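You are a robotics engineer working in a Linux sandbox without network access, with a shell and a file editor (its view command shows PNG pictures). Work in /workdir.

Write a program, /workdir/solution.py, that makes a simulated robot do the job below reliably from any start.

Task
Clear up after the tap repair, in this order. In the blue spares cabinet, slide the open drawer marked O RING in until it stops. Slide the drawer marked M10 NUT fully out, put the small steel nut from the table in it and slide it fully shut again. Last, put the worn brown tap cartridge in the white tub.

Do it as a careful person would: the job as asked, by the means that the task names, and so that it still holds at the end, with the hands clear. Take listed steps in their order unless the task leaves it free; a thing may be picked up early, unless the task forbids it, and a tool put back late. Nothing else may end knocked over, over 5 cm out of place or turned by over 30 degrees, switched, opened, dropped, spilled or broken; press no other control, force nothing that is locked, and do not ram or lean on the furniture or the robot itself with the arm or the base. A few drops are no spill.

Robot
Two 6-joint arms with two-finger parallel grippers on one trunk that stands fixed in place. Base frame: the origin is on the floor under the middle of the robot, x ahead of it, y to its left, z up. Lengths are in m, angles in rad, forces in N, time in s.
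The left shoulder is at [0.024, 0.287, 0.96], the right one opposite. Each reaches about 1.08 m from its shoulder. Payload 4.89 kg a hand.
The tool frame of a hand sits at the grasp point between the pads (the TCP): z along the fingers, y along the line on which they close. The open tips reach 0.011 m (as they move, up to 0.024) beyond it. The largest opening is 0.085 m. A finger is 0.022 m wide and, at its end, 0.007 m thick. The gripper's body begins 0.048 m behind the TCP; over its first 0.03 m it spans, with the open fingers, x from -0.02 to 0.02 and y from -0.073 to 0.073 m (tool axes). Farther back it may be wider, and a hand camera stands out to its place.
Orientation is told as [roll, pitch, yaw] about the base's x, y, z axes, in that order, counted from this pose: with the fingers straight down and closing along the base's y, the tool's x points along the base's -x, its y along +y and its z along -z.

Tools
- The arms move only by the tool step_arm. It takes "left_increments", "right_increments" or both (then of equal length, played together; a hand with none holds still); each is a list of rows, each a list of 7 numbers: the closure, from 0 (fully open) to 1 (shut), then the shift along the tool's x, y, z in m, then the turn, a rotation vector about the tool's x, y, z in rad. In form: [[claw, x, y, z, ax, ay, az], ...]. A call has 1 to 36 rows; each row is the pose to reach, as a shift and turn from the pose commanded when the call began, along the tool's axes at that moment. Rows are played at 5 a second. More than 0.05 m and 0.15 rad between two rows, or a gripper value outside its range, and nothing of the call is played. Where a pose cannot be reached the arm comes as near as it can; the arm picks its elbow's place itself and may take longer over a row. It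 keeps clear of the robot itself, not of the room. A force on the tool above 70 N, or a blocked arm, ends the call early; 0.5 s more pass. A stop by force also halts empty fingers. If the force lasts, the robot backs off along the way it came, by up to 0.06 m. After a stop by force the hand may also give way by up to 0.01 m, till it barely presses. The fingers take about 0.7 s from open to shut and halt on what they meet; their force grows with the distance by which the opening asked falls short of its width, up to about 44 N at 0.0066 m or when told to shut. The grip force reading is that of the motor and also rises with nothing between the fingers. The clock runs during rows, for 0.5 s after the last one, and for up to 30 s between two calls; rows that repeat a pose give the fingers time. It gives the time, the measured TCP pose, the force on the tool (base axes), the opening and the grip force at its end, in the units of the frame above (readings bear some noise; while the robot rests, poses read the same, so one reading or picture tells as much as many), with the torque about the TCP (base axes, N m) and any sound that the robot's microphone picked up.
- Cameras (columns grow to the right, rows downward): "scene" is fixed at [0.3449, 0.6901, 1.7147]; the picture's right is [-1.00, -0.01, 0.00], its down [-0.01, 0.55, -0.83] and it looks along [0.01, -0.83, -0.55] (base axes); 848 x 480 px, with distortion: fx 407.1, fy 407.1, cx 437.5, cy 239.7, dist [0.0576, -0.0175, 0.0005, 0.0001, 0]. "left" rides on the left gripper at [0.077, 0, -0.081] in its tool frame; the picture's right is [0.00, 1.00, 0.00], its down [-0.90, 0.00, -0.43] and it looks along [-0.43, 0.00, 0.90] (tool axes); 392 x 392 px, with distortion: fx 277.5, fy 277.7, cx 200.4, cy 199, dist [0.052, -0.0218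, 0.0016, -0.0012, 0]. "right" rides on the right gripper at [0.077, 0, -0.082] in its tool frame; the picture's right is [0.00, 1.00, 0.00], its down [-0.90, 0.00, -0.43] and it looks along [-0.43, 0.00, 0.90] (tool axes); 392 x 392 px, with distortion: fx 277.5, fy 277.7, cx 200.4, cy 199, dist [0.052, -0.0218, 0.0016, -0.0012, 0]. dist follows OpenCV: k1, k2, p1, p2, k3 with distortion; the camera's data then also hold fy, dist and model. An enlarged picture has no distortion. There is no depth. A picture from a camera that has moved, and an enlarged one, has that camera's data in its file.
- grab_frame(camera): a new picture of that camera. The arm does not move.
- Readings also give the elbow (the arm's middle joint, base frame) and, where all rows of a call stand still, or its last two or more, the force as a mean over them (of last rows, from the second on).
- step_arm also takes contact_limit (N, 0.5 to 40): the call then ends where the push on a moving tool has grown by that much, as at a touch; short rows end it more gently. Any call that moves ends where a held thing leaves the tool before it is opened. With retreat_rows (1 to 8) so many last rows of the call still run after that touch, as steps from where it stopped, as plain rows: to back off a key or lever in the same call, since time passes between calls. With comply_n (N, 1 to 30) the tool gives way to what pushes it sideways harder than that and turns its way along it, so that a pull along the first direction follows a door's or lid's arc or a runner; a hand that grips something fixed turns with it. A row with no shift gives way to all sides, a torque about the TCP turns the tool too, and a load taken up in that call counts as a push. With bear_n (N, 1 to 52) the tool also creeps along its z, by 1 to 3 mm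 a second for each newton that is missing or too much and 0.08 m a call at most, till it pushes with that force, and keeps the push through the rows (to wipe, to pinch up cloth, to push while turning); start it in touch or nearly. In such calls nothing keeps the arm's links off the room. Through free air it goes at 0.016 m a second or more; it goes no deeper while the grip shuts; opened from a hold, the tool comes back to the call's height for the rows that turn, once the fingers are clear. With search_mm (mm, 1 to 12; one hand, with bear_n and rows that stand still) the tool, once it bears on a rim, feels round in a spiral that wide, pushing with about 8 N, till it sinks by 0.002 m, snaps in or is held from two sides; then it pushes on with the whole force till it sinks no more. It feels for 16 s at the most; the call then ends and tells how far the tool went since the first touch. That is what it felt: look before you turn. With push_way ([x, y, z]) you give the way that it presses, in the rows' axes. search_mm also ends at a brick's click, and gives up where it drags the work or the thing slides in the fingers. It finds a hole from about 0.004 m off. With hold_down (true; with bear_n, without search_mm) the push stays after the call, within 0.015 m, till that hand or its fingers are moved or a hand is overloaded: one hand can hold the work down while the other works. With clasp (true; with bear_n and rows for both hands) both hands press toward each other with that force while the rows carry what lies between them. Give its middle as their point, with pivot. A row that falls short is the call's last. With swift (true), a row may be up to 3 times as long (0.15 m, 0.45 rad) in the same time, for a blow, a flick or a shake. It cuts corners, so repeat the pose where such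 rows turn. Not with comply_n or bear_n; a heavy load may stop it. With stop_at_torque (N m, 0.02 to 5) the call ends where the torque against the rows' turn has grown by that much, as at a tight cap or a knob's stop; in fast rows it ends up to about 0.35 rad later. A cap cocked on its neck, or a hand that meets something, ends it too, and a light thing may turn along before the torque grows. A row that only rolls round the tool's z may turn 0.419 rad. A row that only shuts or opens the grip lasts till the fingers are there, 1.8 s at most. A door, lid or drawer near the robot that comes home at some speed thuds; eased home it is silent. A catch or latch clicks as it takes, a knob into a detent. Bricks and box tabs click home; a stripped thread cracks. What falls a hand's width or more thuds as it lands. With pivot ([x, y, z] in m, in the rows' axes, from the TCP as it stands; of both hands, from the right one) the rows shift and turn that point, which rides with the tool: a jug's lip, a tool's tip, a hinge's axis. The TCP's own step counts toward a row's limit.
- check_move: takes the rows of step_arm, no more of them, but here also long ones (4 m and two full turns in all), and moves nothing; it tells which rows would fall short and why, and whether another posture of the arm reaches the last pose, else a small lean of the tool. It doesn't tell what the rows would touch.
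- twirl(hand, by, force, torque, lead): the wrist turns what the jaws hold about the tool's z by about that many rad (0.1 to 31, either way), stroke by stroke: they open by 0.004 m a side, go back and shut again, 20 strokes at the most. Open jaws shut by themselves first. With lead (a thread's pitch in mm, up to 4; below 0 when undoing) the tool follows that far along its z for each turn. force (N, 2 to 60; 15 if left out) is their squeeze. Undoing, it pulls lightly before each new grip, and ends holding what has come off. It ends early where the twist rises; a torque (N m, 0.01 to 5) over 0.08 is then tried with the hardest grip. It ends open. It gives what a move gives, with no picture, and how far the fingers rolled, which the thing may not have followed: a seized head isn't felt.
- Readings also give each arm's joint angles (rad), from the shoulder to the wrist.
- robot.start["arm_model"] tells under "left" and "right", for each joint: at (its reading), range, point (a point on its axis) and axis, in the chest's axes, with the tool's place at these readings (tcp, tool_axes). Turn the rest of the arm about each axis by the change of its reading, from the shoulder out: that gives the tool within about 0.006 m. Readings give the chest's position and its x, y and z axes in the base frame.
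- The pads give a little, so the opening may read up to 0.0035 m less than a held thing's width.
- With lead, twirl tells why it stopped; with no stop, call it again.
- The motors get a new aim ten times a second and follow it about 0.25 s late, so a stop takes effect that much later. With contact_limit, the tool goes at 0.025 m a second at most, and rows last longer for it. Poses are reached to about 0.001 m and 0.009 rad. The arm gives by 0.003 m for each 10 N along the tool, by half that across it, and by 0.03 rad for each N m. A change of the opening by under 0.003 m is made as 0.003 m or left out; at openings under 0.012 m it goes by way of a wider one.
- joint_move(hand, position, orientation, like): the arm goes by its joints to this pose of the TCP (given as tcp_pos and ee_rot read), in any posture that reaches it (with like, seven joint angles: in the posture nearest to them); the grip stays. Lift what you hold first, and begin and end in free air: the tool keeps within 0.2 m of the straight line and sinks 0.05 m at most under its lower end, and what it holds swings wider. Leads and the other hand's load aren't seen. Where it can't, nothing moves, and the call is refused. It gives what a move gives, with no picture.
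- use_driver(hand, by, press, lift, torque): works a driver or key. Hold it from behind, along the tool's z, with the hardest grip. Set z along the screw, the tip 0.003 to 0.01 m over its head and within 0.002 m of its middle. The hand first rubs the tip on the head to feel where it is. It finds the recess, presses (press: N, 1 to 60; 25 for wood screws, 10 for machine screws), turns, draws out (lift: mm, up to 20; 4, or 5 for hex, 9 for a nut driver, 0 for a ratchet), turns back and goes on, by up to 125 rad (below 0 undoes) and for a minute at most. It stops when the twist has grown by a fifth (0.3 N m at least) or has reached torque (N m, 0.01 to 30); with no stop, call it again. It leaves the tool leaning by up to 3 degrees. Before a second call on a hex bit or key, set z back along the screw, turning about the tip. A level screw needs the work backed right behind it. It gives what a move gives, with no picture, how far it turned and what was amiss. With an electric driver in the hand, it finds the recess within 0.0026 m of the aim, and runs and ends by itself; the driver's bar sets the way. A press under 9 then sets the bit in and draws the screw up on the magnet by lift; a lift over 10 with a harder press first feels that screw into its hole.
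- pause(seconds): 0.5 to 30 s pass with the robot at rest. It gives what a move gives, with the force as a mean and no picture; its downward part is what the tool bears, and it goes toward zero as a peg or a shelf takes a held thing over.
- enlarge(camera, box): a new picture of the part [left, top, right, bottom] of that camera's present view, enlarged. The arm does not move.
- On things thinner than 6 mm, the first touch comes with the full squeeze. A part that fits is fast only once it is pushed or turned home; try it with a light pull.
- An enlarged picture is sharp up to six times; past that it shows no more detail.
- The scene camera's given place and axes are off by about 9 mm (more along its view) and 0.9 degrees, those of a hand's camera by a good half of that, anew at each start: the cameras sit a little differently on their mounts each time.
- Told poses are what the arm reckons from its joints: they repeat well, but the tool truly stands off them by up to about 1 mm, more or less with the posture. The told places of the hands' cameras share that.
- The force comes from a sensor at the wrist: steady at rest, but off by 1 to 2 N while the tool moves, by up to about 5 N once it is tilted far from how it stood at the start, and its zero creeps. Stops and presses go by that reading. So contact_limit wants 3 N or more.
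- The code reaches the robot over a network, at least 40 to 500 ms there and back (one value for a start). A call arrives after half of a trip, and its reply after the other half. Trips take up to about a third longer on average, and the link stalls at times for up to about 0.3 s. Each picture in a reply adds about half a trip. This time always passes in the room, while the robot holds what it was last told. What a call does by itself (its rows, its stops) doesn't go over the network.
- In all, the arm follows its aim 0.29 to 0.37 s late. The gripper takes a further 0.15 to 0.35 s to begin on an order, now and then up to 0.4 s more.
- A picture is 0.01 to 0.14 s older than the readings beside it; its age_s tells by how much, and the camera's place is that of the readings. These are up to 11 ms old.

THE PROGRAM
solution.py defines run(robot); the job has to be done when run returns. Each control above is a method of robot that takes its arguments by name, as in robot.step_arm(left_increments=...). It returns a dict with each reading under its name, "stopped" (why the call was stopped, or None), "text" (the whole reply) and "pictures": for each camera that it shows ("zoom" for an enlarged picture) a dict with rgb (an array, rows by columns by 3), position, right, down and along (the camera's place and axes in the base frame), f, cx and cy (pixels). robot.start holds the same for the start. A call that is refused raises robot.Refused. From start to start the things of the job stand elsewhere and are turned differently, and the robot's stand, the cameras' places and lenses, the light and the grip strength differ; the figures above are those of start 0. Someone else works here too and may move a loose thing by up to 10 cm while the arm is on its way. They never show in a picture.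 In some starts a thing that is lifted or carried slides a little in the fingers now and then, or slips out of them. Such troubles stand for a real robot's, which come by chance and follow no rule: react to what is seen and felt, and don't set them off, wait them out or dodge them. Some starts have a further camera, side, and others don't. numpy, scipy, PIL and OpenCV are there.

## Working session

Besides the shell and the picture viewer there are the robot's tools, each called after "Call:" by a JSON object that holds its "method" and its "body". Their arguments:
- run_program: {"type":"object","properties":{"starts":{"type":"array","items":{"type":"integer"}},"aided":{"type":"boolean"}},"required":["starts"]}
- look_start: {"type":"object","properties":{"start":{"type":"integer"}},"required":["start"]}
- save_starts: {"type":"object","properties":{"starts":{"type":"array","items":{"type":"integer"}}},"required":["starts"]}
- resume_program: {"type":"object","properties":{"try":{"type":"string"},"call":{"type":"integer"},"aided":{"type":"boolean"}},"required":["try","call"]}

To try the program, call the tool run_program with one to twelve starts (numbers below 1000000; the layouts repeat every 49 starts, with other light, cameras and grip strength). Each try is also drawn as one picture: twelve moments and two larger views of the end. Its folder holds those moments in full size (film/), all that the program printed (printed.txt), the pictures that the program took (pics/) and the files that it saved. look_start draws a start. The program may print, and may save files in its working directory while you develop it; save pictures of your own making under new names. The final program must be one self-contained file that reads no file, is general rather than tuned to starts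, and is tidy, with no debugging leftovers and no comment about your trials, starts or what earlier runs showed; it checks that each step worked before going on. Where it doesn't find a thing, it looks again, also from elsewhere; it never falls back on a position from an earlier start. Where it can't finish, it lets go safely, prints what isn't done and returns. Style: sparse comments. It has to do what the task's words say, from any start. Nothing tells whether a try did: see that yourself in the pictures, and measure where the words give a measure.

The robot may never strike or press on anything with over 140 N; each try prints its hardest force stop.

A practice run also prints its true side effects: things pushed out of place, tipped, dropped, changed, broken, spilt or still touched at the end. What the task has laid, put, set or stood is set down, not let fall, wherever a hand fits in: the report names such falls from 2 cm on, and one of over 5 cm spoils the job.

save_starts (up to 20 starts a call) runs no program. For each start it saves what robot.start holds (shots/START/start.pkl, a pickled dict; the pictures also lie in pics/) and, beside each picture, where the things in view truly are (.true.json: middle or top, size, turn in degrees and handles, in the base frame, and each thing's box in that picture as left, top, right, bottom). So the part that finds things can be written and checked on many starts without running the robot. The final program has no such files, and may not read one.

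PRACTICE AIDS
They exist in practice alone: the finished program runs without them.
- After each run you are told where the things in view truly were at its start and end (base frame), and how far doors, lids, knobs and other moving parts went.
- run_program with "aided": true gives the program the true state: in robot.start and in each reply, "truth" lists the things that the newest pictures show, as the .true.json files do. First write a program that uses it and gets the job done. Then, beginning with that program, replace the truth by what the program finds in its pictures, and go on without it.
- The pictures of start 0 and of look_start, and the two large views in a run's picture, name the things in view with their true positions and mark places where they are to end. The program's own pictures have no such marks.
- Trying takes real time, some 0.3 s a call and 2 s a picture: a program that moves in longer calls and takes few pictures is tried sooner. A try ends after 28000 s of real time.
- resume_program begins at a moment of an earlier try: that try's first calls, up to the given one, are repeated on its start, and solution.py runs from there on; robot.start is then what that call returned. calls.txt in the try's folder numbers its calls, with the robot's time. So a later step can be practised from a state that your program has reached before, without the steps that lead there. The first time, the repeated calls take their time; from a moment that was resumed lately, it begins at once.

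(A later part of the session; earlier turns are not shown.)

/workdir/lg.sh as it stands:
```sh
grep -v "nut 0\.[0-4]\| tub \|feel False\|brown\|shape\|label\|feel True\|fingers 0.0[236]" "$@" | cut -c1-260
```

```bash
cd /workdir; cat src/c_job.py
```

```text
# ---- Ways to grip: the pose has the finger tips on the table; `width` is the thing's between the fingers ----

Grip = namedtuple("Grip", "cost pose gap width")


def nut_grips(nut):
    for yaw, lean in product(range(-120, 121, 10), (0, 5, -5, 10, -10, 16, -16, 24, -24)):
        off_flats = abs((yaw - np.degrees(nut.yaw) + 30) % 60 - 30)
        ahead = np.clip(lean * 0.0005, -0.005, 0.005) * heading(np.radians(yaw))
        at = np.r_[nut.at[:2], TABLE + 0.011 * np.sin(np.radians(abs(lean)))] + ahead
        yield Grip(abs(lean) + off_flats / 15, tips_at(pose(at, yaw, lean, yaw), 0.028), 0.028, 0.0105)


def cartridge_grips(cartridge):
    middle = np.r_[cartridge.at[:2], TABLE + CARTRIDGE_RADIUS]
    for quarter, lean, skew in product(range(4), (0, 8, -8, 16, -16, 25, -25, 34, -34), (0, 12, -12)):
        yaw = (np.degrees(cartridge.yaw) + 90 * quarter + skew + 180) % 360 - 180
        lengthwise = quarter % 2
        if abs(yaw) > 150 or lengthwise and skew:
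            continue
        gap, width = (OPEN, 0.078) if lengthwise else (0.038, 0.021)
        depth = (CARTRIDGE_RADIUS - 0.011 * np.sin(np.radians(abs(lean)))) / np.cos(np.radians(lean))
        at = middle if lengthwise else middle + 0.004 * heading(cartridge.yaw)
        p = backed(pose(at, yaw, lean, yaw), -depth)
        yield Grip(abs(lean) + abs(skew) + 60 * lengthwise, tips_at(p, gap), gap, width)


def distances(clutter, points):
    return cKDTree(clutter).query(points[..., :2])[0]


def uncrowded(grips, clutter, top):
    """Adds to each grip's cost where the parts of the fingers below `top` come close to clutter."""
    grips = list(grips)
    pads = np.array([placed(hand_balls(grip.gap)[:8], grip.pose) for grip in grips])
    free = np.hypot(distances(clutter, pads), np.maximum(0, pads[..., 2] - top)).min(1)
    return [grip._replace(cost=grip.cost + 1500 * max(0, 0.011 - f)) for grip, f in zip(grips, free)]


Kind = namedtuple("Kind", "name sight grips radius height")
NUT = Kind("the nut", sight_nut, nut_grips, 0.015, NUT_HEIGHT)
CARTRIDGE = Kind("the cartridge", sight_cartridge, cartridge_grips, 0.046, 2 * CARTRIDGE_RADIUS)


# ---- The left hand: moves, touches and pictures ----

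class Hand:
    def __init__(self, robot):
        self.robot, self.reading, self.arm = robot, robot.start, Arm(robot.start)
        self.room, self.lens, self.asked, self.held = None, np.zeros(6), OPEN, None

    @property
    def pose(self):
        return read_pose(self.reading, "left")

    @property
    def gap(self):
        return self.reading["left_finger_gap"]

    def look(self):
        return View(self.robot.grab_frame(camera="left")["pictures"]["left"], self.pose, self.gap, self.lens)

    def zoom(self, view, point, radius):
        half = np.clip(radius * view.focal[0] / np.linalg.norm(point - view.eye), 33, 150)
        middle = np.clip(view.project(point), half, np.array(view.free.shape[::-1]) - half)
        picture = self.robot.enlarge(camera="left", box=np.r_[middle - half, middle + half].tolist())
        return View(picture["pictures"]["zoom"], self.pose, self.gap, self.lens)

    def play(self, poses, **options):
        """Runs through the poses; tells whether something stopped the hand."""
        for first in range(0, len(poses), 24):
            part = poses[first:first + 24]
            rows = rows_from(self.pose, part + part[-1:], self.asked)
            self.reading = self.robot.step_arm(left_increments=rows, **options)
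            if self.held and self.gap < 0.004:
                self.held = None
                raise Missed("it slipped out of the fingers")
            if self.reading["stopped"]:
                return True
        return False

    def move(self, *goals):
        stops, step = [self.pose, *goals], 0.025 if self.held else 0.04
        if self.play([p for a, b in zip(stops, stops[1:]) for p in line(a, b, step)]):
            raise Missed("a move was stopped: " + self.reading["stopped"])
        if np.abs((self.pose - goals[-1]) * [1, 1, 1, 0.1, 0.1, 0.1]).max() > 0.005:
            raise Missed("the arm fell short of a pose")

    def feel(self, goal, step, force, **options):
        return self.play(line(self.pose, goal, step), contact_limit=force, **options)

    def fingers(self, gap):
        self.asked = gap
        self.play([self.pose])

    def descend(self, goal, slack):
        """Goes along the fingers until it touches; gives the height over the goal there (-inf with no touch)."""
        touched = self.feel(backed(goal, slack), 0.005, 6) or self.feel(shifted(goal, -0.007 * Z), 0.001, 4)
        return self.pose[2] - goal[2] if touched else -np.inf

    def passable(self, stops, gap, margin):
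        joints, hand = np.array(self.reading["left_joint angles"])[Arm.JOINTS], hand_balls(gap)
        margin = min(margin, self.room.clearance(np.r_[placed(hand, stops[0]), self.arm.balls(joints)]) - 0.001)
        for a, b in zip(stops, stops[1:]):
            for p in line(a, b, 0.012):
                joints = self.arm.solve(p, joints)
                if joints is None or self.room.clearance(np.r_[placed(hand, p), self.arm.balls(joints)]) < margin:
                    return False
        return True

    def route(self, goal, gap, then=None, via=()):
        """Stops on a free way to the goal, from which `then` can be reached in turn; None if there is none."""
        here, margin = self.pose, 0.008 if then is None else 0.003
        lane = self.room.origin[0] - TRAVEL - 0.1
        out, back = (shifted(p, X * min(0, lane - p[0])) for p in (here, goal))
        upright = pose([lane - 0.02, (here[1] + goal[1]) / 2, TABLE + 0.22], np.degrees(here[5] + goal[5]) / 2)
        for way in ([*via, goal], [goal], [out, back, goal], [out, upright, back, goal])[not via:]:
            stops = way if then is None else way + [then]
            if self.passable([here] + stops, gap, margin):
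                check = self.robot.check_move(left_increments=rows_from(here, stops, gap))
                if not check.get("left hand would fall short"):
                    return way
        return None

    def travel(self, goal, gap):
        way = self.route(goal, gap)
        if way:
            self.asked = gap
            self.move(*way)
        return bool(way)

    def choose(self, grips, via=()):
        """The best of the grips that hand and arm can get to along the fingers, and the way to its hover pose."""
        rated = []
        for grip in grips:
            hand = hand_balls(grip.gap)
            room = min(self.room.clearance(placed(hand, backed(grip.pose, d))) for d in (0, 0.03, 0.06, HOVER))
            if room > 0.003:
                cost = grip.cost + 1500 * max(0, 0.012 - room) + abs(grip.pose[5] - self.pose[5]) + abs(grip.pose[5])
                rated.append(grip._replace(cost=cost))
        joints = np.array(self.reading["left_joint angles"])[Arm.JOINTS]
        for grip in sorted(rated, key=lambda grip: grip.cost):
            hover = backed(grip.pose, HOVER)
            ends = [self.arm.solve(p, joints) for p in (grip.pose, hover)]
            if all(end is not None and self.room.clearance(self.arm.balls(end)) > 0.006 for end in ends):
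                way = self.route(hover, grip.gap, grip.pose, via)
                if way:
                    return grip, way
        return None, None


# ---- The job ----

class Job:
    def __init__(self, robot):
        self.robot, self.hand = robot, Hand(robot)
        self.room, self.drawers, self.table_views, self.drawer_view = None, {}, [], None

    def park_right_arm(self):
        start = read_pose(self.robot.start, "right")
        rows = rows_from(start, line(start, pose([0.27, -0.33, 1.45]), 0.04), OPEN)
        if self.robot.step_arm(right_increments=rows)["stopped"]:
            raise Trouble("the right arm can't be moved aside")

    def find_cabinet(self):
        hand = self.hand
        for y, z, yaw in ((0.1, 1.33, 0), (0.18, 1.38, -15), (0.05, 1.28, 0), (0.15, 1.33, 20), (0.15, 1.33, -35)):
            hand.play(line(hand.pose, pose([0.27, y, z], yaw, 58, yaw), 0.04))
            hand.lens = np.zeros(6)
            views = [hand.look()]
            eye = views[0].eye
            fronts = np.array([eye + (at - eye) / size for at, size in find_fronts(views[0], eye + 0.45 * X, 0)])
            if len(fronts) < 3:
                continue
            middle = np.median(fronts, 0)
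            self.room = hand.room = Room(fronts[np.linalg.norm((fronts - middle) * [3, 1, 1], axis=1).argmin()])
            for dy, dz, yaw, lean, toward in ((-0.04, 0.03, -80, 70, -20), (0.04, 0.03, 60, 66, 0),
                                              (0, 0.09, 0, 40, 0), (-0.05, 0, -10, 55, -10)):
                hand.play(line(hand.pose, pose(middle + [-0.21, dy, dz], yaw, lean, toward), 0.04))
                views.append(hand.look())
            lens = fit_cabinet(self.room, views)
            if lens is None:
                continue
            hand.lens = lens
            low, high = np.min(self.room.cells, 0), np.max(self.room.cells, 0)
            cells = list(product(*map(range, low - 1, high + 2)))
            labels = {text: read_label(self.room, views, text, cells) for text in ("O RING", "M10 NUT")}
            if all(labels.values()):
                self.drawers = {text: cell for text, (cell, _) in labels.items()}
                self.room.out = {cell: out for cell, out in labels.values() if out > 0.015}
                lowest = min(row for _, row in [*self.room.cells, *self.drawers.values()])
                self.room.cells = [cell for cell in cells if cell[1] >= lowest]
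                return
        raise Trouble("the drawers marked O RING and M10 NUT weren't found")

    def facing(self, cell, x, z):
        yaw = np.degrees(self.room.yaw)
        return pose(self.room.at(cell, x, 0, z), yaw, 55, yaw)

    def inward(self, p):
        """How far the hand stands beyond the pose, the way the drawers shut."""
        return (self.hand.pose - p)[:3] @ heading(self.room.yaw)

    def shut(self, text):
        hand, cell, gap = self.hand, self.drawers[text], 0.014
        way = heading(self.room.yaw)
        home = tips_at(self.facing(cell, -0.0063, 0.008), gap)  # the tips' upper edge on the shut front
        for force in (12, 20, 30):
            if not hand.travel(shifted(home, -way * (self.room.out.get(cell, 0) + 0.045)), gap):
                raise Trouble(f"the {text} drawer can't be reached")
            stopped = (hand.feel(shifted(home, -0.012 * way), 0.005, force)
                       or hand.feel(shifted(home, 0.01 * way), 0.0015, force))
            self.room.out[cell] = max(0, -self.inward(home))
            hand.move(shifted(hand.pose, -0.06 * way))
            if stopped and self.room.out[cell] < 0.004:
                del self.room.out[cell]
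                return
        raise Trouble(f"the {text} drawer doesn't go fully in")

    def pull_out(self, text):
        hand, cell, gap = self.hand, self.drawers[text], 0.06
        way, shut = heading(self.room.yaw), self.facing(cell, -0.03, TAB_Z + 0.008)
        for force in (12, 18, 25):
            tab = shifted(shut, -way * self.room.out.get(cell, 0))
            if not hand.travel(shifted(tab, -0.05 * way), gap):
                raise Trouble(f"the {text} drawer can't be reached")
            at_end = False
            if not hand.feel(tab, 0.005, 8):
                hand.fingers(0)
                if abs(hand.gap - TAB_WIDTH) < 0.007:
                    stopped = (hand.feel(shifted(shut, -way * (TRAVEL - 0.012)), 0.005, force, comply_n=6)
                               or hand.feel(shifted(shut, -way * (TRAVEL + 0.03)), 0.0015, force, comply_n=6))
                    self.room.out[cell] = min(TRAVEL, -self.inward(shut))
                    at_end = stopped and hand.gap > TAB_WIDTH - 0.007 and self.room.out[cell] > TRAVEL - 0.005
                hand.fingers(gap)
            hand.move(shifted(hand.pose, -0.045 * way))
            if at_end:
                return
        raise Trouble(f"the {text} drawer doesn't come fully out")

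    def look_at_table(self):
        view = self.hand.look()
        score, tub = match_tub(view)
        if score > 0.45:
            self.room.tub = tub
        self.table_views = self.table_views[-3:] + [(view, find_clutter(view, TABLE))]
        return view, score > 0.45

    def viewpoints(self, first):
        """Looks the table over from one place after another, beginning at the one nearest to y = `first`."""
        face = self.room.origin[0]
        for x, z, yaw, lean, ys in ((-0.24, 0.24, 0, 0, (-0.08, 0.08, 0.24)), (-0.13, 0.19, 80, 8, (-0.15, 0.05)),
                                    (-0.13, 0.19, -80, 8, (0.05, 0.25)), (-0.26, 0.19, 80, 0, (-0.15, 0.1)),
                                    (-0.26, 0.19, -80, 0, (0, 0.2)), (-0.14, 0.13, 0, 25, (-0.12, 0.05, 0.22))):
            for y in sorted(ys, key=lambda y: abs(y - first)):
                gap = self.hand.asked if self.hand.held else OPEN
                if self.hand.travel(pose([face + x, y, TABLE + z], yaw, lean), gap):
                    yield self.look_at_table()

    def find_tub(self):
        if not any(whole for _, whole in self.viewpoints(self.room.tub.at[1] if self.room.tub else 0)):
            raise Blocked("the tub wasn't found")

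    def find(self, kind, first=0.08):
        for view, _ in self.viewpoints(first):
            thing = kind.sight(self.hand, view, [])
            if thing:
                return thing
        raise Blocked(kind.name + " wasn't found")

    def clutter(self):
        return np.concatenate([edges for _, edges in self.table_views])

    def best_grip(self, kind, thing):
        clutter = self.clutter()
        others = clutter[np.linalg.norm(clutter - thing.at[:2], axis=1) > kind.radius]
        return self.hand.choose(uncrowded(kind.grips(thing), others, TABLE + 0.015))

    def pick(self, kind, thing):
        hand, settled = self.hand, False
        for _ in range(5):
            grip, way = self.best_grip(kind, thing)
            if not grip:
                raise Blocked(kind.name + " can't be reached")
            hand.asked = grip.gap
            hand.move(*way)
            if settled:
                break
            view, _ = self.look_at_table()
            seen, slant = kind.sight(hand, view, [thing.at]), view.slant(thing.at)
            if not seen:
                self.find_tub()
                seen, slant = self.find(kind, thing.at[1]), 0
            # A slanting view misplaces a thing by a part of its height.
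            settled = np.linalg.norm(seen.at - thing.at) < 0.005 + 0.5 * kind.height * slant
            if not settled or kind.height * slant < 0.016:
                thing = seen
        else:
            raise Missed(kind.name + " keeps moving")
        if abs(hand.descend(grip.pose, 0.008)) > 0.0035 + self.floor_rise(thing.at):
            hand.move(way[-1])
            raise Missed("the fingers didn't get down beside " + kind.name)
        hand.move(shifted(hand.pose, Z * (tip_length(grip.width) - tip_length(grip.gap) + kind.height / 12)))
        hand.fingers(0)
        if not -0.0065 < hand.gap - grip.width < 0.005:
            hand.fingers(grip.gap)
            hand.move(way[-1])
            raise Missed("the fingers didn't close on " + kind.name)
        hand.held = grip._replace(pose=hand.pose - np.r_[thing.at[:2], TABLE, 0, 0, 0], gap=hand.gap)
        hand.move(way[-1])
        return thing

    def floor_rise(self, point):
        return 0.004 if self.room.in_tub(point) else 0.0

    def placings(self, spot, cost=0.0):
        """Poses that set the held thing down on the spot: turned any way, and level unless that can't be."""
        held = self.hand.held
        for angle, level in product(np.radians(np.arange(-165, 181, 15)), (1, 0.5, 0)):
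            R, tilt = turn(Z * angle), np.degrees(np.linalg.norm(held.pose[3:5])) * (1 - level)
            p = np.r_[spot + R @ (held.pose[:3] * [level, level, 1]), level * R[:2, :2] @ held.pose[3:5],
                      held.pose[5] + angle]
            if abs(p[5]) < 2.4 and (level == 1 or tilt > 2):
                yield held._replace(cost=cost + tilt, pose=p)

    def set_down(self, grip, slack):
        """From the hover pose: lowers the held thing until it is borne, lets go and draws back."""
        hand, hover = self.hand, self.hand.pose
        if not -0.007 < hand.descend(grip.pose, slack) < slack:
            hand.move(hover)
            raise Missed("nothing firm was felt at the height where the thing should come to rest")
        hand.held = None
        hand.fingers(min(OPEN, max(0.02, hand.gap + 0.012)))
        hand.move(hover)

    def set_aside(self, near):
        """Lays the held thing on a clear part of the table, well out from the cabinet."""
        spots = np.array([(self.room.origin[0] - x, y, TABLE)
                          for x in (0.225, 0.245, 0.265) for y in np.arange(-0.1, 0.27, 0.02)])
        spots = spots[[any(view.shows(spot) for view, _ in self.table_views) and not self.room.in_tub(spot)
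                       for spot in spots]]
        free = np.minimum(distances(self.clutter(), spots),
                          [self.room.clearance(np.r_[spot, 0.015][None]) for spot in spots])
        cost = -1000 * np.minimum(free, 0.06) + 20 * np.linalg.norm(spots - near, axis=1)
        grip, way = self.hand.choose(p for k in cost.argsort()[:4] for p in self.placings(spots[k], cost[k]))
        if not grip:
            raise Trouble("there is no clear place on the table")
        self.hand.move(*way)
        self.set_down(grip, 0.015)

    def upright_with_drawer_out(self, nut):
        before = self.room.out
        self.room.out = {**before, self.drawers["M10 NUT"]: TRAVEL}
        grip, _ = self.best_grip(NUT, nut)
        self.room.out = before
        return grip is not None and np.linalg.norm(grip.pose[3:5]) < np.radians(11)

    def look_into(self, cell):
        for x, lean, yaw in product((-0.075, -0.095), (20, 28, 36), (-80, 80)):
            at = self.room.at(cell, x, 0.02 * np.sign(yaw), 0.1)
            if self.hand.travel(pose(at, yaw, lean), 0.06):
                return self.hand.look()
        raise Trouble("the hand can't look into the drawer")

    def fetch_nut(self, cell):
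        self.find_tub()
        nut = self.find(NUT)
        if cell not in self.room.out:
            if not self.upright_with_drawer_out(nut):
                self.set_aside(self.pick(NUT, nut).at)
                nut = self.find(NUT, self.hand.pose[1])
            self.pull_out("M10 NUT")
            self.drawer_view = self.look_into(cell)
        self.pick(NUT, nut)

    def nut_into_drawer(self):
        hand, cell = self.hand, self.drawers["M10 NUT"]
        if not hand.held:
            try:
                self.fetch_nut(cell)
            except Blocked as trouble:
                if cell not in self.room.out:
                    raise
                self.shut("M10 NUT")
                raise Missed(f"{trouble} with the drawer out")
        floor = self.room.at(cell, -0.05, 0, FLOOR_Z + 0.003)
        grips = uncrowded(self.drawer_placings(cell), find_clutter(self.drawer_view, floor[2]), floor[2] + 0.014)
        # It goes up beside the drawer, on the side away from the tub.
        beside = self.room.at(cell, -TRAVEL - 0.07, 0.13 * np.sign(floor[1] - self.room.tub.at[1]), 0.1)
        grip, way = hand.choose(grips, [pose([*beside[:2], hand.pose[2]], 0, 18), pose(beside, 0, 18)])
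        if not grip:
            raise Trouble("the hand can't get into the drawer")
        try:
            hand.move(*way)
            self.set_down(grip._replace(pose=shifted(grip.pose, -0.008 * Z)), 0.013)
        except Missed as miss:
            if hand.held or hand.pose[2] < floor[2]:
                raise
            print("Looking for the nut, because", miss)
            hand.move(backed(hand.pose, np.clip(way[-1][2] - hand.pose[2], 0, HOVER)))
        if changed_area(self.drawer_view, self.look_into(cell), floor, (0.13, 0.11)) < 12e-6:
            raise Missed("the nut isn't seen in the drawer")

    def drawer_placings(self, cell):
        """Poses with the finger tips 8 mm over the drawer's floor, leaning away from the cabinet."""
        yaw = np.degrees(self.room.yaw)
        for x, lean in product(np.arange(0.03, 0.09, 0.003), range(2, 35, 4)):
            at = self.room.at(cell, -x, 0, FLOOR_Z + 0.008 + 0.011 * np.sin(np.radians(lean)))
            yield Grip(abs(lean - 22) / 4, tips_at(pose(at, yaw, lean, yaw), 0.02), 0.02, self.hand.gap)

    def cartridge_into_tub(self):
        hand = self.hand
        if not hand.held:
            self.find_tub()
            cartridge = self.find(CARTRIDGE)
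            if self.room.in_tub(cartridge.at):
                return
            cartridge = self.pick(CARTRIDGE, cartridge)
            if hand.held.width > 0.05:
                self.set_aside(cartridge.at)
                self.pick(CARTRIDGE, self.find(CARTRIDGE, hand.pose[1]))
        for _ in range(4):
            tub = self.room.tub
            grip, way = hand.choose(p._replace(gap=min(OPEN, p.gap + 0.012))
                                    for p in self.placings(np.r_[tub.at[:2], TABLE]))
            if not grip:
                raise Trouble("the hand can't get into the tub")
            hand.move(*way)
            if not self.tub_in_place(tub):
                continue
            self.set_down(grip, 0.02)
            break
        else:
            raise Missed("the tub keeps moving")
        self.find_tub()
        if not self.room.in_tub(self.find(CARTRIDGE, self.room.tub.at[1]).at):
            raise Missed("the cartridge isn't in the tub")

    def tub_in_place(self, tub):
        score, seen = match_tub(self.hand.look())
        if score > 0.3 and np.linalg.norm(seen.at - tub.at) < 0.008:
            return True
        hover = self.hand.pose
        self.find_tub()
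        return np.linalg.norm(self.room.tub.at - tub.at) < 0.005 and self.hand.travel(hover, 0)

    def withdraw(self):
        hand = self.hand
        if hand.held:
            self.set_aside(hand.pose[:3])
        if self.room:
            hand.travel(pose([self.room.origin[0] - 0.25, 0.15, TABLE + 0.3]), OPEN)


def repeat(step, tries=6):
    for left in reversed(range(tries)):
        try:
            return step()
        except Missed as miss:
            if not left:
                raise
            print("Trying again:", miss)


def run(robot):
    job = Job(robot)
    steps = [("moving the right arm aside", job.park_right_arm),
             ("finding the drawers", job.find_cabinet),
             ("sliding the O RING drawer in", lambda: job.shut("O RING")),
             ("putting the nut in the pulled-out M10 NUT drawer", job.nut_into_drawer),
             ("shutting the M10 NUT drawer", lambda: job.shut("M10 NUT")),
             ("putting the cartridge in the tub", job.cartridge_into_tub)]
    try:
        while steps:
            repeat(steps[0][1])
            steps.pop(0)
    except (Trouble, robot.Refused) as trouble:
        print(f"Stopped, because {trouble}. Not done: {'; '.join(name for name, _ in steps)}.")
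    try:
        repeat(job.withdraw, 2)
    except (Trouble, robot.Refused) as trouble:
        print(f"The hand isn't drawn back, because {trouble}.")
```

```bash
cd /workdir; cat src/b_vision.py; cat src/z_debug.py
```

```text
# ---- Vision ----

class View:
    """A hand camera's picture. `lens` corrects the camera's told place and axes, in the tool frame."""

    def __init__(self, picture, tool, gap, lens):
        self.rgb, self.tool = picture["rgb"], axes(tool)
        self.told_eye = np.array(picture["position"], float)
        self.told_axes = np.array([picture[key] for key in ("right", "down", "along")], float).T
        self.focal = np.array([picture["f"], picture.get("fy", picture["f"])])
        self.centre = np.array([picture["cx"], picture["cy"]])
        self.distortion = picture.get("dist", np.zeros(5))[:4]
        self.correct(lens)
        self.free = np.ones(self.rgb.shape[:2], np.uint8)
        for *at, radius in placed(hand_balls(gap), tool):
            depth = (at - self.eye) @ self.axes[:, 2]
            if depth > 0.055 and radius < 0.005:
                u, v = self.project(np.array(at))
                cv2.circle(self.free, (int(u), int(v)), int(0.008 * self.focal[0] / depth), 0, -1)

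    def correct(self, lens):
        self.eye = self.told_eye + self.tool @ lens[:3]
        self.axes = turn(self.tool @ lens[3:]) @ self.told_axes

    def project(self, points):
        local = (points - self.eye) @ self.axes
        x, y = np.moveaxis(np.clip(local[..., :2] / np.maximum(local[..., 2:], 1e-4), -1.5, 1.5), -1, 0)
        k1, k2, p1, p2 = self.distortion
        r = x * x + y * y
        k = 1 + k1 * r + k2 * r * r
        bent = [x * k + 2 * p1 * x * y + p2 * (r + 2 * x * x), y * k + 2 * p2 * x * y + p1 * (r + 2 * y * y)]
        return np.stack(bent, -1) * self.focal + self.centre

    def shows(self, point):
        u, v = self.project(point).astype(int)
        return 0 <= u < self.free.shape[1] and 0 <= v < self.free.shape[0] and self.free[v, u] > 0

    def slant(self, point):
        return np.linalg.norm((point - self.eye)[:2]) / (self.eye[2] - point[2])

    def aim(self, height):
        way = self.axes[:, 2]
        return self.eye + way * (height - self.eye[2]) / way[2]

    def flatten(self, centre, size, step, right=X, down=Y):
        """The picture laid on a plane: the image, where it is valid, and each pixel's place."""
        u, v = (np.arange(-round(s / step / 2), round(s / step / 2) + 1) * step for s in np.broadcast_to(size, 2))
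        points = centre + u[None, :, None] * right + v[:, None, None] * down
        where = self.project(points).astype(np.float32)
        image = cv2.remap(self.rgb, where, None, cv2.INTER_CUBIC, borderMode=cv2.BORDER_REPLICATE)
        return image.astype(np.float32), cv2.remap(self.free, where, None, cv2.INTER_NEAREST) > 0, points


def blur(image, sigma):
    return cv2.GaussianBlur(image, (0, 0), sigma)


def correlate(image, kernel):
    return cv2.filter2D(image.astype(np.float32), -1, kernel, borderType=cv2.BORDER_CONSTANT)


def shrink(mask, size):
    return cv2.erode(mask.astype(np.uint8), np.ones((size, size), np.uint8), borderValue=0) > 0


def peaks(score, count, radius):
    score = score.astype(np.float32)
    for _ in range(count):
        _, top, _, at = cv2.minMaxLoc(score)
        yield top, at[::-1]
        cv2.circle(score, at, int(radius), -1, -1)


def best_turn(scorer, angles):
    scores = np.array([scorer(angle) for angle in angles])
    return scores.max(0), np.array(angles)[scores.argmax(0)]


def find_fronts(view, centre, yaw):
    """White rectangles of a drawer front's shape on an upright plane: middle and size against a true front's."""
    step, right = 0.001, -heading(yaw + np.pi / 2)
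    image, seen, points = view.flatten(centre, (0.9, 0.7), step, right, -Z)
    red, inner = blur(image[..., 0], 0.8) * seen, shrink(seen, 7)
    white = cv2.blur(cv2.dilate(red, np.ones((25, 25), np.uint8)), (25, 25))
    found = []
    for level in (0.55, 0.68, 0.8):
        mask = cv2.morphologyEx((red > level * white).astype(np.uint8), cv2.MORPH_OPEN, np.ones((3, 3), np.uint8))
        for contour in cv2.findContours(mask, cv2.RETR_LIST, cv2.CHAIN_APPROX_NONE)[0]:
            if len(contour) < 150 or not inner[contour[:, 0, 1], contour[:, 0, 0]].all():
                continue
            (u, v), sides, _ = cv2.minAreaRect(contour)
            w, h = max(sides) + 1, min(sides) + 1
            level_lying = np.ptp(contour[:, 0, 0]) > np.ptp(contour[:, 0, 1])
            filled = cv2.contourArea(cv2.convexHull(contour)) > 0.93 * w * h and cv2.contourArea(contour) > 0.8 * w * h
            at = points[0, 0] + step * (u * right - v * Z)
            if (level_lying and filled and abs(w / h * FRONT[1] / FRONT[0] - 1) < 0.08
                    and all(np.linalg.norm(at - other) > 0.02 for other, _ in found)):
                found.append((at, w * step / FRONT[0]))
    return found


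def fit_cabinet(room, views):
    """Fits the cabinet's place and the camera's mounting error to the grid of fronts in all the views."""
    lens = np.zeros(6)
    for tolerance in (0.14, 0.06, 0.04):
        marks = [(view, room.cell_of(at), view.project(at)) for view in views
                 for at, size in find_fronts(view, room.origin, room.yaw) if abs(size - 1) < tolerance]
        if len(marks) < 10 or len({view for view, *_ in marks}) < 3:
            return None

        def misfit(x):
            room.origin, room.yaw = x[:3].copy(), x[3]
            for view in views:
                view.correct(x[4:])
            errors = [view.project(room.at(cell)) - pixel for view, cell, pixel in marks]
            return np.r_[np.ravel(errors), x[4:] * [75, 75, 75, 43, 43, 43]]

        fit = least_squares(misfit, np.r_[room.origin, room.yaw, lens], loss="soft_l1", f_scale=0.4, x_scale=0.001)
        lens, error = fit.x[4:], np.median(np.abs(misfit(fit.x)))
    room.cells = sorted({cell for _, cell, _ in marks})
    return lens if error < 0.6 else None


def lettering(text):
    sheet = Image.new("L", (700, 140))
    ImageDraw.Draw(sheet).text((20, 10), text, 255, ImageFont.load_default(90), stroke_width=2)
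    ink = sheet.crop(sheet.getbbox()).resize([round(s * 1000) for s in LABEL], Image.BOX)
    return -blur(np.pad(np.array(ink, np.float32), 3), 1.0)


def read_label(room, views, text, cells):
    """The cell whose label reads `text`, and how far out that label stands; None if there is none."""
    template, right, best = lettering(text), -heading(room.yaw + np.pi / 2), (0.72, None)
    for cell, out, view in product(cells, np.arange(0, TRAVEL + 0.02, 0.004), views):
        at = room.at(cell, -out, 0, LABEL_Z)
        if view.shows(at):
            image, seen, _ = view.flatten(at, LABEL + 0.009, 0.001, right, -Z)
            score = cv2.matchTemplate(blur(image.mean(2), 0.7), template, cv2.TM_CCOEFF_NORMED).max()
            if score * seen.mean() > best[0]:
                best = score, (cell, out)
    return best[1]


def hexagon(radius):
    return np.array([radius * heading(k * np.pi / 3)[:2] for k in range(6)])


def rounded(length, width, radius):
    corners = np.array([(1, 1), (-1, 1), (-1, -1), (1, -1)]) * [length / 2 - radius, width / 2 - radius]
    return np.array([corner + radius * heading((k + a) * np.pi / 2)[:2]
                     for k, corner in enumerate(corners) for a in np.linspace(0, 1, 4)])


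def lathe(profile):
    return np.array(profile + [(x, -r) for x, r in profile[::-1]])


def match_outline(view, centre, size, step, polygons, angles, sigma=1.2):
    """Where on a level plane the picture's edges best run along the polygons: (score, Thing)."""
    image, seen, points = view.flatten(centre, size, step)
    if not seen.any():
        return 0.0, None
    smooth = blur(np.sqrt(image), sigma)
    gx, gy = cv2.Sobel(smooth, -1, 1, 0), cv2.Sobel(smooth, -1, 0, 1)
    power = (gx * gx + gy * gy).sum(2)
    weight = seen / (power + 4 * np.median(power[seen]) + 1e-6)
    doubled = [(gx * gx - gy * gy).sum(2) * weight, 2 * (gx * gy).sum(2) * weight]
    half = int(max(np.linalg.norm(polygon, axis=1).max() for polygon in polygons) / step) + 2

    def scorer(angle):
        kernels, total = np.zeros((2, 2 * half + 1, 2 * half + 1), np.float32), 0
        for polygon in polygons:
            corners = polygon @ turn(Z * angle)[:2, :2].T / step + half
            for a, b in zip(corners, np.roll(corners, -1, 0)):
                count = max(1, round(2 * np.linalg.norm(b - a)))
                u, v = np.round(np.linspace(a, b, 2 * count + 1)[1::2]).astype(int).T
                for kernel, value in zip(kernels, -heading(2 * np.arctan2(*(b - a)[::-1]))):
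                    np.add.at(kernel, (v, u), value)
                total += count
        return sum(map(correlate, doubled, kernels)) / total

    score, angle = best_turn(scorer, angles)
    top, at = next(peaks(score, 1, 1))
    return top, Thing(points[at], angle[at])


def match_tub(view):
    rim = [rounded(*TUB_OUTER), rounded(*TUB_INNER)]
    _, tub = match_outline(view, view.aim(TUB_RIM), 0.6, 0.003, rim, np.radians(np.arange(0, 180, 4)), 0.8)
    near = tub.yaw + np.radians([quarter + k for quarter in (0, 90) for k in range(-3, 4)])
    return match_outline(view, tub.at, 0.27, 0.001, rim, near)


def match_nut(view, near):
    centre = np.r_[near[:2], TABLE + NUT_HEIGHT]
    outline = [hexagon(0.006), hexagon(0.0029)]
    return match_outline(view, centre, 0.036, 0.0002, outline, np.radians(np.arange(0, 60, 5)), 1.5)


def dark_spots(view):
    """Places of small dark spots that stand alone on the table, the clearest first."""
    image, seen, points = view.flatten(view.aim(TABLE + NUT_HEIGHT), 0.6, 0.001)
    smooth = blur(np.log(image + 8).mean(2), 2.5)
    xx, yy, xy = (cv2.Sobel(smooth, -1, *order) for order in ((2, 0), (0, 2), (1, 1)))
    mean, spread = (xx + yy) / 2, np.hypot((xx - yy) / 2, xy)
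    busy = (np.abs(mean) + spread) * seen
    ring = (np.abs(np.hypot(*np.mgrid[-20:21, -20:21]) - 16) <= 4).astype(np.float32)
    around = correlate(busy, ring) / np.maximum(correlate(seen, ring), 0.2 * ring.sum())
    score = (mean - spread) / (around + 2 * np.median(busy[seen]) + 1e-9) * shrink(seen, 9)
    return [points[at] for top, at in peaks(score, 3, 15) if top > 1.3]


def match_brown(view, centre, size, step, angles, count=1):
    """Places that show the cartridge's pattern of a brown head and a pale body: [(score, Thing)]."""
    image, seen, points = view.flatten(np.r_[centre[:2], TABLE + CARTRIDGE_RADIUS], size, step)
    smooth = blur(image, 1.0) + 8
    red = np.log(smooth[..., 0] / smooth[..., 2])
    ground = cv2.medianBlur((red * 80 + 80).clip(0, 255).astype(np.uint8), int(0.04 / step) | 1) / 80 - 1
    red, half = np.clip(red - ground, -0.3, 0.9) * seen, int(0.05 / step)

    def scorer(angle):
        brown, pale, window = layers = np.zeros((3, 2 * half + 1, 2 * half + 1), np.float32)
        for layer, profile in zip(layers, (BROWN_PART, PALE_PART, [(-0.047, 0.018), (0.044, 0.018)])):
            corners = lathe(profile) @ turn(Z * angle)[:2, :2].T / step + half
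            cv2.fillPoly(layer, [np.round(corners * 16).astype(np.int32)], 1, shift=4)
        template, area = blur(brown - 0.25 * pale, 1.0), window.sum()
        template = (template - template[window > 0].mean()) * window
        spread = np.maximum(correlate(red * red, window) - correlate(red, window) ** 2 / area, 0)
        return correlate(red, template / np.linalg.norm(template)) / np.sqrt(spread + area * 0.12 ** 2)

    score, angle = best_turn(scorer, angles)
    return [(top, Thing(points[at], angle[at])) for top, at in peaks(score, count, 0.04 / step)]


def find_clutter(view, height):
    """Points of a level plane at which the picture shows sharp edges."""
    image, seen, points = view.flatten(view.aim(height), 0.6, 0.002)
    smooth = blur(np.log(image + 20).mean(2), 0.8)
    edge = np.hypot(cv2.Sobel(smooth, -1, 1, 0), cv2.Sobel(smooth, -1, 0, 1))
    return points[(edge > 0.35) & shrink(seen, 5)][:, :2]


def changed_area(before, after, centre, size):
    """The area of a level patch that looks different in the two views."""
    (old, seen, _), (new, also_seen, _) = (view.flatten(centre, size, 0.0005) for view in (before, after))
    change = np.log(blur(new.mean(2), 1.5) + 10) - np.log(blur(old.mean(2), 1.5) + 10)
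    change -= cv2.blur(change, (61, 61))
    return np.count_nonzero(shrink((np.abs(change) > 0.15) & seen & also_seen, 3)) * 0.0005 ** 2


def ring_against_ground(view, thing):
    image, _, points = view.flatten(thing.at, 0.024, 0.0004)
    radius = np.linalg.norm(points - thing.at, axis=2)
    return np.median(image[np.abs(radius - 0.004) < 0.001]) / (np.median(image[radius > 0.008]) + 1)


def sight_nut(hand, view, near):
    for at in filter(view.shows, near + dark_spots(view)):
        close = hand.zoom(view, at, 0.025)
        score, nut = match_nut(close, at)
        if score > 0.61 and ring_against_ground(close, nut) < 2.2:
            return nut
    return None


def pale_against_brown(view, thing):
    image, _, _ = view.flatten(thing.at, (0.05, 0.01), 0.001, heading(thing.yaw), heading(thing.yaw + np.pi / 2))
    return image[:, 34:].mean() / (image[:, 17:28].mean() + 1)


def sight_cartridge(hand, view, near):
    for score, guess in match_brown(view, view.aim(TABLE), 0.6, 0.002, np.radians(np.arange(0, 360, 10)), 4):
        if score < 0.42 or pale_against_brown(view, guess) < 0.7:
            continue
        close = hand.zoom(view, guess.at, 0.065)
        (score, thing), = match_brown(close, guess.at, 0.12, 0.0006, guess.yaw + np.radians(np.arange(-14, 15, 2)))
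        shape, _ = match_outline(close, thing.at, 0.1, 0.0004, [lathe(BROWN_PART + PALE_PART)], [thing.yaw], 2)
        if score > 0.55 and shape > 0.35 and pale_against_brown(close, thing) > 0.8:
            return thing
    return None




# ---- dev hooks ----
import time as _time, pickle as _pickle
np.set_printoptions(precision=4, suppress=True, linewidth=160)
_LOG = []; _TXT = []
_print = print
def print(*a):
    _TXT.append('PRINT ' + ' '.join(map(str, a))); _print(*a)
def _wrap(owner, name, show):
    g = globals(); f = getattr(owner, name) if owner else g[name]
    def w(*a, **k):
        r = f(*a, **k)
        s = show(r, *a, **k)
        if s: _TXT.append(s)
        return r
    setattr(owner, name, w) if owner else g.__setitem__(name, w)
def _p(p): return f"{p[:3]} {np.degrees(p[3:]).round(0)}"
def _t(h): return f"[{h.reading['t']:.0f}]"
def _th(t): return f"{t.at[:2]} {np.degrees(t.yaw):.0f}" if t else None
_wrap(Hand, 'feel', lambda r, h, goal, step, force, **k: f"{_t(h)} feel {r} err {((h.pose-goal)[:3]*1000).round(1)} F {h.reading['left_wrist_force']} gap {h.gap} {(h.reading['stopped'] or '')[:60]}")
_wrap(Hand, 'descend', lambda r, h, *a: f"{_t(h)} descend {r*1000:.1f}")
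_wrap(Hand, 'fingers', lambda r, h, g: f"{_t(h)} fingers {g:.3f} -> {h.gap}")
_wrap(Hand, 'choose', lambda r, h, *g: f"{_t(h)} choose " + (f"{_p(r[0].pose)} gap {r[0].gap} cost {r[0].cost:.1f} via {len(r[1])}" if r[0] else "NONE"))
_wrap(Hand, 'travel', lambda r, h, goal, gap: None if r else f"{_t(h)} no way to {_p(goal)}")
_wrap(Hand, 'play', lambda r, h, poses, **k: (f"{_t(h)} SOUND/STOP {h.reading.get('sound') or h.reading.get('sounds') or ''} {h.reading['stopped']}" if (r and not k) or 'thud' in h.reading['text'] else None) or (f"{_t(h)} short {_p(h.pose-poses[-1])}" if not r and np.abs(h.pose-poses[-1])[:3].max()>0.003 else None))
def _keep(r, h, *a):
    _LOG.append(r); return None
_wrap(Hand, 'look', _keep); _wrap(Hand, 'zoom', _keep)
_wrap(None, 'fit_cabinet', lambda r, room, views: f"cabinet {room.origin} yaw {np.degrees(room.yaw):.2f} cells {len(room.cells)} lens {r}")
_wrap(None, 'read_label', lambda r, room, v, text, c: f"label {text} {r} {room.at(r[0]) if r else ''}")
_wrap(None, 'match_tub', lambda r, v: f"  #{len(_LOG)-1} tub {r[0]:.2f} {_th(r[1])}")
_wrap(None, 'match_nut', lambda r, *a: f"  #{len(_LOG)-1} nut {r[0]:.2f} {_th(r[1])}")
_wrap(None, 'match_brown', lambda r, v, *a: f"  #{len(_LOG)-1} brown " + ' | '.join(f"{s:.2f} {_th(t)} pale {pale_against_brown(v,t):.2f}" for s, t in r if s > 0.4))
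_wrap(None, 'match_outline', lambda r, v, c, size, *a: f"    shape {r[0]:.2f}" if size == 0.1 else None)
for _n in ('shut', 'pull_out', 'set_aside', 'upright_with_drawer_out', 'nut_into_drawer', 'cartridge_into_tub'):
    _wrap(Job, _n, lambda r, j, *a, _n=_n: f"{_t(j.hand)} == {_n} {r} out {j.room.out}")
_wrap(None, 'changed_area', lambda r, *a: f"  #{len(_LOG)-1} changed {r*1e6:.0f} mm2")
_wrap(None, 'ring_against_ground', lambda r, *a: f"    ring {r:.2f}")
_play = Hand.play
def _play2(h, poses, **k):
    p0 = h.pose
    try: return _play(h, poses, **k)
    except Missed:
        _TXT.append(f"{_t(h)} SLIP from {_p(p0)} at {_p(h.pose)} gap {h.gap} {h.reading['stopped']} | {h.reading['text'].split('chest axes')[-1][55:300]!r}"); raise
Hand.play = _play2
_run = run
def run(robot):
    try:
        _run(robot)
    finally:
        open('log.txt', 'w').write('\n'.join(_TXT) + '\n')
        _pickle.dump([dict(v.__dict__) for v in _LOG], open('views.pkl', 'wb'))
```

```bash
cd /workdir; sh lg.sh runs/009_start53/log.txt; grep -h "SLIP\|changed\|ring" runs/009_*/log.txt | cut -c1-300; ls runs/009_start53 runs/009_start53/film
```

```text
cabinet [0.5608 0.02   1.2418] yaw -0.06 cells 10 lens [ 0.002  -0.0026 -0.0005  0.0069  0.0079  0.001 ]
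[41] == shut None out {}
  #7 nut 0.75 [0.3311 0.2332] 25
    ring 0.74
[48] choose [0.3311 0.2332 0.9039] [ 0.  0. 20.] gap 0.028 cost 1.0 via 1
[48] == upright_with_drawer_out True out {}
[58] fingers 0.000 -> 0.032
[70] == pull_out None out {(0, 0): np.float64(0.1191461940571139)}
[70] no way to [0.4858 0.0001 1.3418] [  0. -20. -80.]
[70] no way to [0.4859 0.0401 1.3418] [  0. -20.  80.]
[70] no way to [0.4858 0.0001 1.3418] [  0. -28. -80.]
[70] no way to [0.4859 0.0401 1.3418] [  0. -28.  80.]
[76] choose [0.3311 0.2332 0.9039] [  0.   0. -40.] gap 0.028 cost 1.7 via 3
  #10 nut 0.82 [0.3311 0.2318] 20
    ring 0.70
[81] choose [0.3311 0.2318 0.9039] [  0.   0. -40.] gap 0.028 cost 0.7 via 1
[93] descend 0.2
[96] fingers 0.000 -> 0.0113
[98] choose [0.5143 0.0201 1.2384] [ -0. -18.  -0.] gap 0.02 cost 18.2 via 3
[116] descend 0.4
[120] no way to [0.4858 0.0001 1.3418] [  0. -20. -80.]
[120] no way to [0.4859 0.0401 1.3418] [  0. -20.  80.]
[120] no way to [0.4858 0.0001 1.3418] [  0. -28. -80.]
[120] no way to [0.4859 0.0401 1.3418] [  0. -28.  80.]
  #11 changed 121 mm2
[124] == nut_into_drawer None out {(0, 0): np.float64(0.1191461940571139)}
[143] == shut None out {}
[149] choose [ 0.2524 -0.0239  0.9052] [-34.  -5. -82.] gap 0.038 cost 56.1 via 1
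[155] choose [ 0.2524 -0.0239  0.9052] [-34.  -5. -82.] gap 0.038 cost 54.7 via 1
[167] descend -0.1
[170] fingers 0.000 -> 0.0199
[172] choose [ 0.3848 -0.0811  0.9083] [-34.  -5. -82.] gap 0.0319 cost 9.5 via 1
[178] descend 57.6
PRINT Trying again: nothing firm was felt at the height where the thing should come to rest
[180] choose [ 0.3848 -0.0811  0.9083] [-34.  -5. -82.] gap 0.0319 cost 9.5 via 1
[185] descend 56.4
PRINT Trying again: nothing firm was felt at the height where the thing should come to rest
[186] choose [ 0.3848 -0.0811  0.9083] [-34.  -5. -82.] gap 0.0319 cost 9.5 via 1
[191] descend 55.8
PRINT Trying again: nothing firm was felt at the height where the thing should come to rest
[193] choose [ 0.3848 -0.0811  0.9083] [-34.  -5. -82.] gap 0.0319 cost 9.5 via 1
[198] descend 55.1
PRINT Trying again: nothing firm was felt at the height where the thing should come to rest
[200] choose [ 0.3848 -0.0811  0.9083] [-34.  -5. -82.] gap 0.0319 cost 9.5 via 1
[205] descend 54.2
PRINT Trying again: nothing firm was felt at the height where the thing should come to rest
[206] choose [ 0.3848 -0.0811  0.9083] [-34.  -5. -82.] gap 0.0319 cost 9.5 via 1
[211] descend 53.5
PRINT Stopped, because nothing firm was felt at the height where the thing should come to rest. Not done: putting the cartridge in the tub.
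[213] choose [0.334  0.1078 0.9083] [-34.  -5. -82.] gap 0.0199 cost -55.1 via 1
[225] descend 1.6
[229] == set_aside None out {}
[40] feel True err [-10.5  -0.   -0.4] F [-1.6, -0.4, 2.2] gap 0.0137 stopped in row 13 (left hand): the force on the tool changed
    ring 0.74
[67] feel True err [30.9 -0.3  0.2] F [2.6, 0.3, 2.1] gap 0.032 stopped in row 12 (left hand): the force on the tool changed
    ring 0.70
[93] feel True err [0.7 0.  7.2] F [0.1, 0.0, 0.5] gap 0.0285 stopped in row 12 (left hand): the force on the tool changed
[116] feel True err [-1.8  0.3  7.4] F [0.9, -0.7, 1.7] gap 0.0113 stopped in row 17 (left hand): the force on the tool changed
  #11 changed 121 mm2
[141] feel True err [-10.4  -0.   -0.2] F [-1.7, -0.5, 2.4] gap 0.0137 stopped in row 12 (left hand): the force on the tool changed
[167] feel True err [0.  2.2 6.9] F [-1.2, 2.1, 2.6] gap 0.0378 stopped in row 10 (left hand): the force on the tool changed
[178] feel True err [-3.1 28.  41. ] F [-1.5, 2.4, 1.1] gap 0.0199 stopped in row 8 (left hand): the force on the tool changed 
[185] feel True err [-3.9 26.7 39.8] F [-1.2, 2.2, 1.9] gap 0.0199 stopped in row 9 (left hand): the force on the tool changed 
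[191] feel True err [-3.9 26.4 39.2] F [-1.3, 2.9, 1.2] gap 0.0199 stopped in row 9 (left hand): the force on the tool changed 
[198] feel True err [-3.5 26.3 38.5] F [-1.4, 2.6, 1.7] gap 0.0199 stopped in row 9 (left hand): the force on the tool changed 
[205] feel True err [-3.5 25.  37.6] F [-1.6, 2.3, 2.3] gap 0.0199 stopped in row 9 (left hand): the force on the tool changed 
[211] feel True err [-3.4 24.4 36.9] F [-1.3, 2.1, 2.6] gap 0.0199 stopped in row 9 (left hand): the force on the tool changed 
[225] feel True err [0.1 3.  8.6] F [-1.1, 2.5, 2.4] gap 0.0199 stopped in row 16 (left hand): the force on the tool changed
[40] feel True err [-10.   -0.2   0.4] F [-5.0, -4.2, 0.1] gap 0.0139 stopped in row 13 (left hand): the force on the tool changed
    ring 0.89
    ring 0.57
[81] feel True err [ 0.3 -0.4  7.5] F [-0.8, -1.1, 1.0] gap 0.0279 stopped in row 10 (left hand): the force on the tool changed
[92] SLIP from [0.314  0.2185 1.0046] [  0.  -0. -10.] at [0.3152 0.2195 0.9518] [  0.  -0. -10.] gap 0.0 stopped in row 11 (left hand): the held thing left the tool; the commanded pose is now the measured one | '1.0]]\nstopped in row 11 (left hand): the held thing left the tool; the commanded pose 
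    ring 0.77
[118] feel True err [29.8  0.1  0.3] F [-3.6, -2.9, 0.9] gap 0.0319 stopped in row 13 (left hand): the force on the tool changed
    ring 0.78
[143] feel True err [-0.2 -0.6  7.3] F [0.3, -0.4, 1.2] gap 0.0276 stopped in row 12 (left hand): the force on the tool changed
[166] feel True err [-0.9  0.1  6.9] F [-1.1, -1.3, 0.8] gap 0.0121 stopped in row 17 (left hand): the force on the tool changed
  #28 changed 88 mm2
[190] SOUND/STOP  stopped in row 12 (left hand): the force on the tool changed by as much as was asked; the commanded pose now lies on the row's line, as far along as the tool got
[190] feel True err [-10.4   0.2  -0.6] F [-5.5, -3.1, 0.2] gap 0.0139 stopped in row 12 (left hand): the force on the tool changed
[216] feel True err [-0.3 -0.6  7.3] F [0.1, -0.6, 1.0] gap 0.0381 stopped in row 11 (left hand): the force on the tool changed
[233] feel True err [ 0.5 -0.5 11. ] F [0.0, -0.3, 1.3] gap 0.0201 stopped in row 20 (left hand): the force on the tool changed
[36] feel True err [-10.1  -0.3  -0.1] F [1.3, -0.6, 1.6] gap 0.0136 stopped in row 13 (left hand): the force on the tool changed
    ring 0.80
    ring 0.77
[58] feel True err [0.3 0.4 7.1] F [0.0, 0.1, 1.3] gap 0.0276 stopped in row 12 (left hand): the force on the tool changed
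[74] feel True err [-0.1  0.2  7.1] F [-0.2, -0.1, 1.7] gap 0.012 stopped in row 18 (left hand): the force on the tool changed
    ring 0.68
[97] feel True err [30.1 -0.1 -0.5] F [4.4, -2.1, 1.4] gap 0.032 stopped in row 13 (left hand): the force on the tool changed
    ring 0.66
[119] feel True err [ 0.1 -0.1  7.2] F [0.7, 0.6, 1.2] gap 0.0276 stopped in row 12 (left hand): the force on the tool changed
[140] feel True err [-2.2  0.1  7. ] F [0.9, -0.5, 1.9] gap 0.0112 stopped in row 17 (left hand): the force on the tool changed
  #15 changed 178 mm2
[163] feel True err [-10.3  -0.2   0.1] F [0.9, -0.1, 1.3] gap 0.014 stopped in row 13 (left hand): the force on the tool changed
[183] feel True err [0.  0.3 7.2] F [0.0, 0.2, 1.5] gap 0.038 stopped in row 12 (left hand): the force on the tool changed
[199] feel True err [-0.1 -0.  11.2] F [0.4, 0.4, 1.8] gap 0.02 stopped in row 20 (left hand): the force on the tool changed
runs/009_start53:
calls.txt
film
film.png
log.txt
pics
printed.txt
solution.py
views.pkl

runs/009_start53/film:
00_0s.png
01_21s.png
02_34s.png
03_50s.png
04_70s.png
05_90s.png
06_105s.png
07_124s.png
08_151s.png
09_178s.png
10_198s.png
11_233s.png
```

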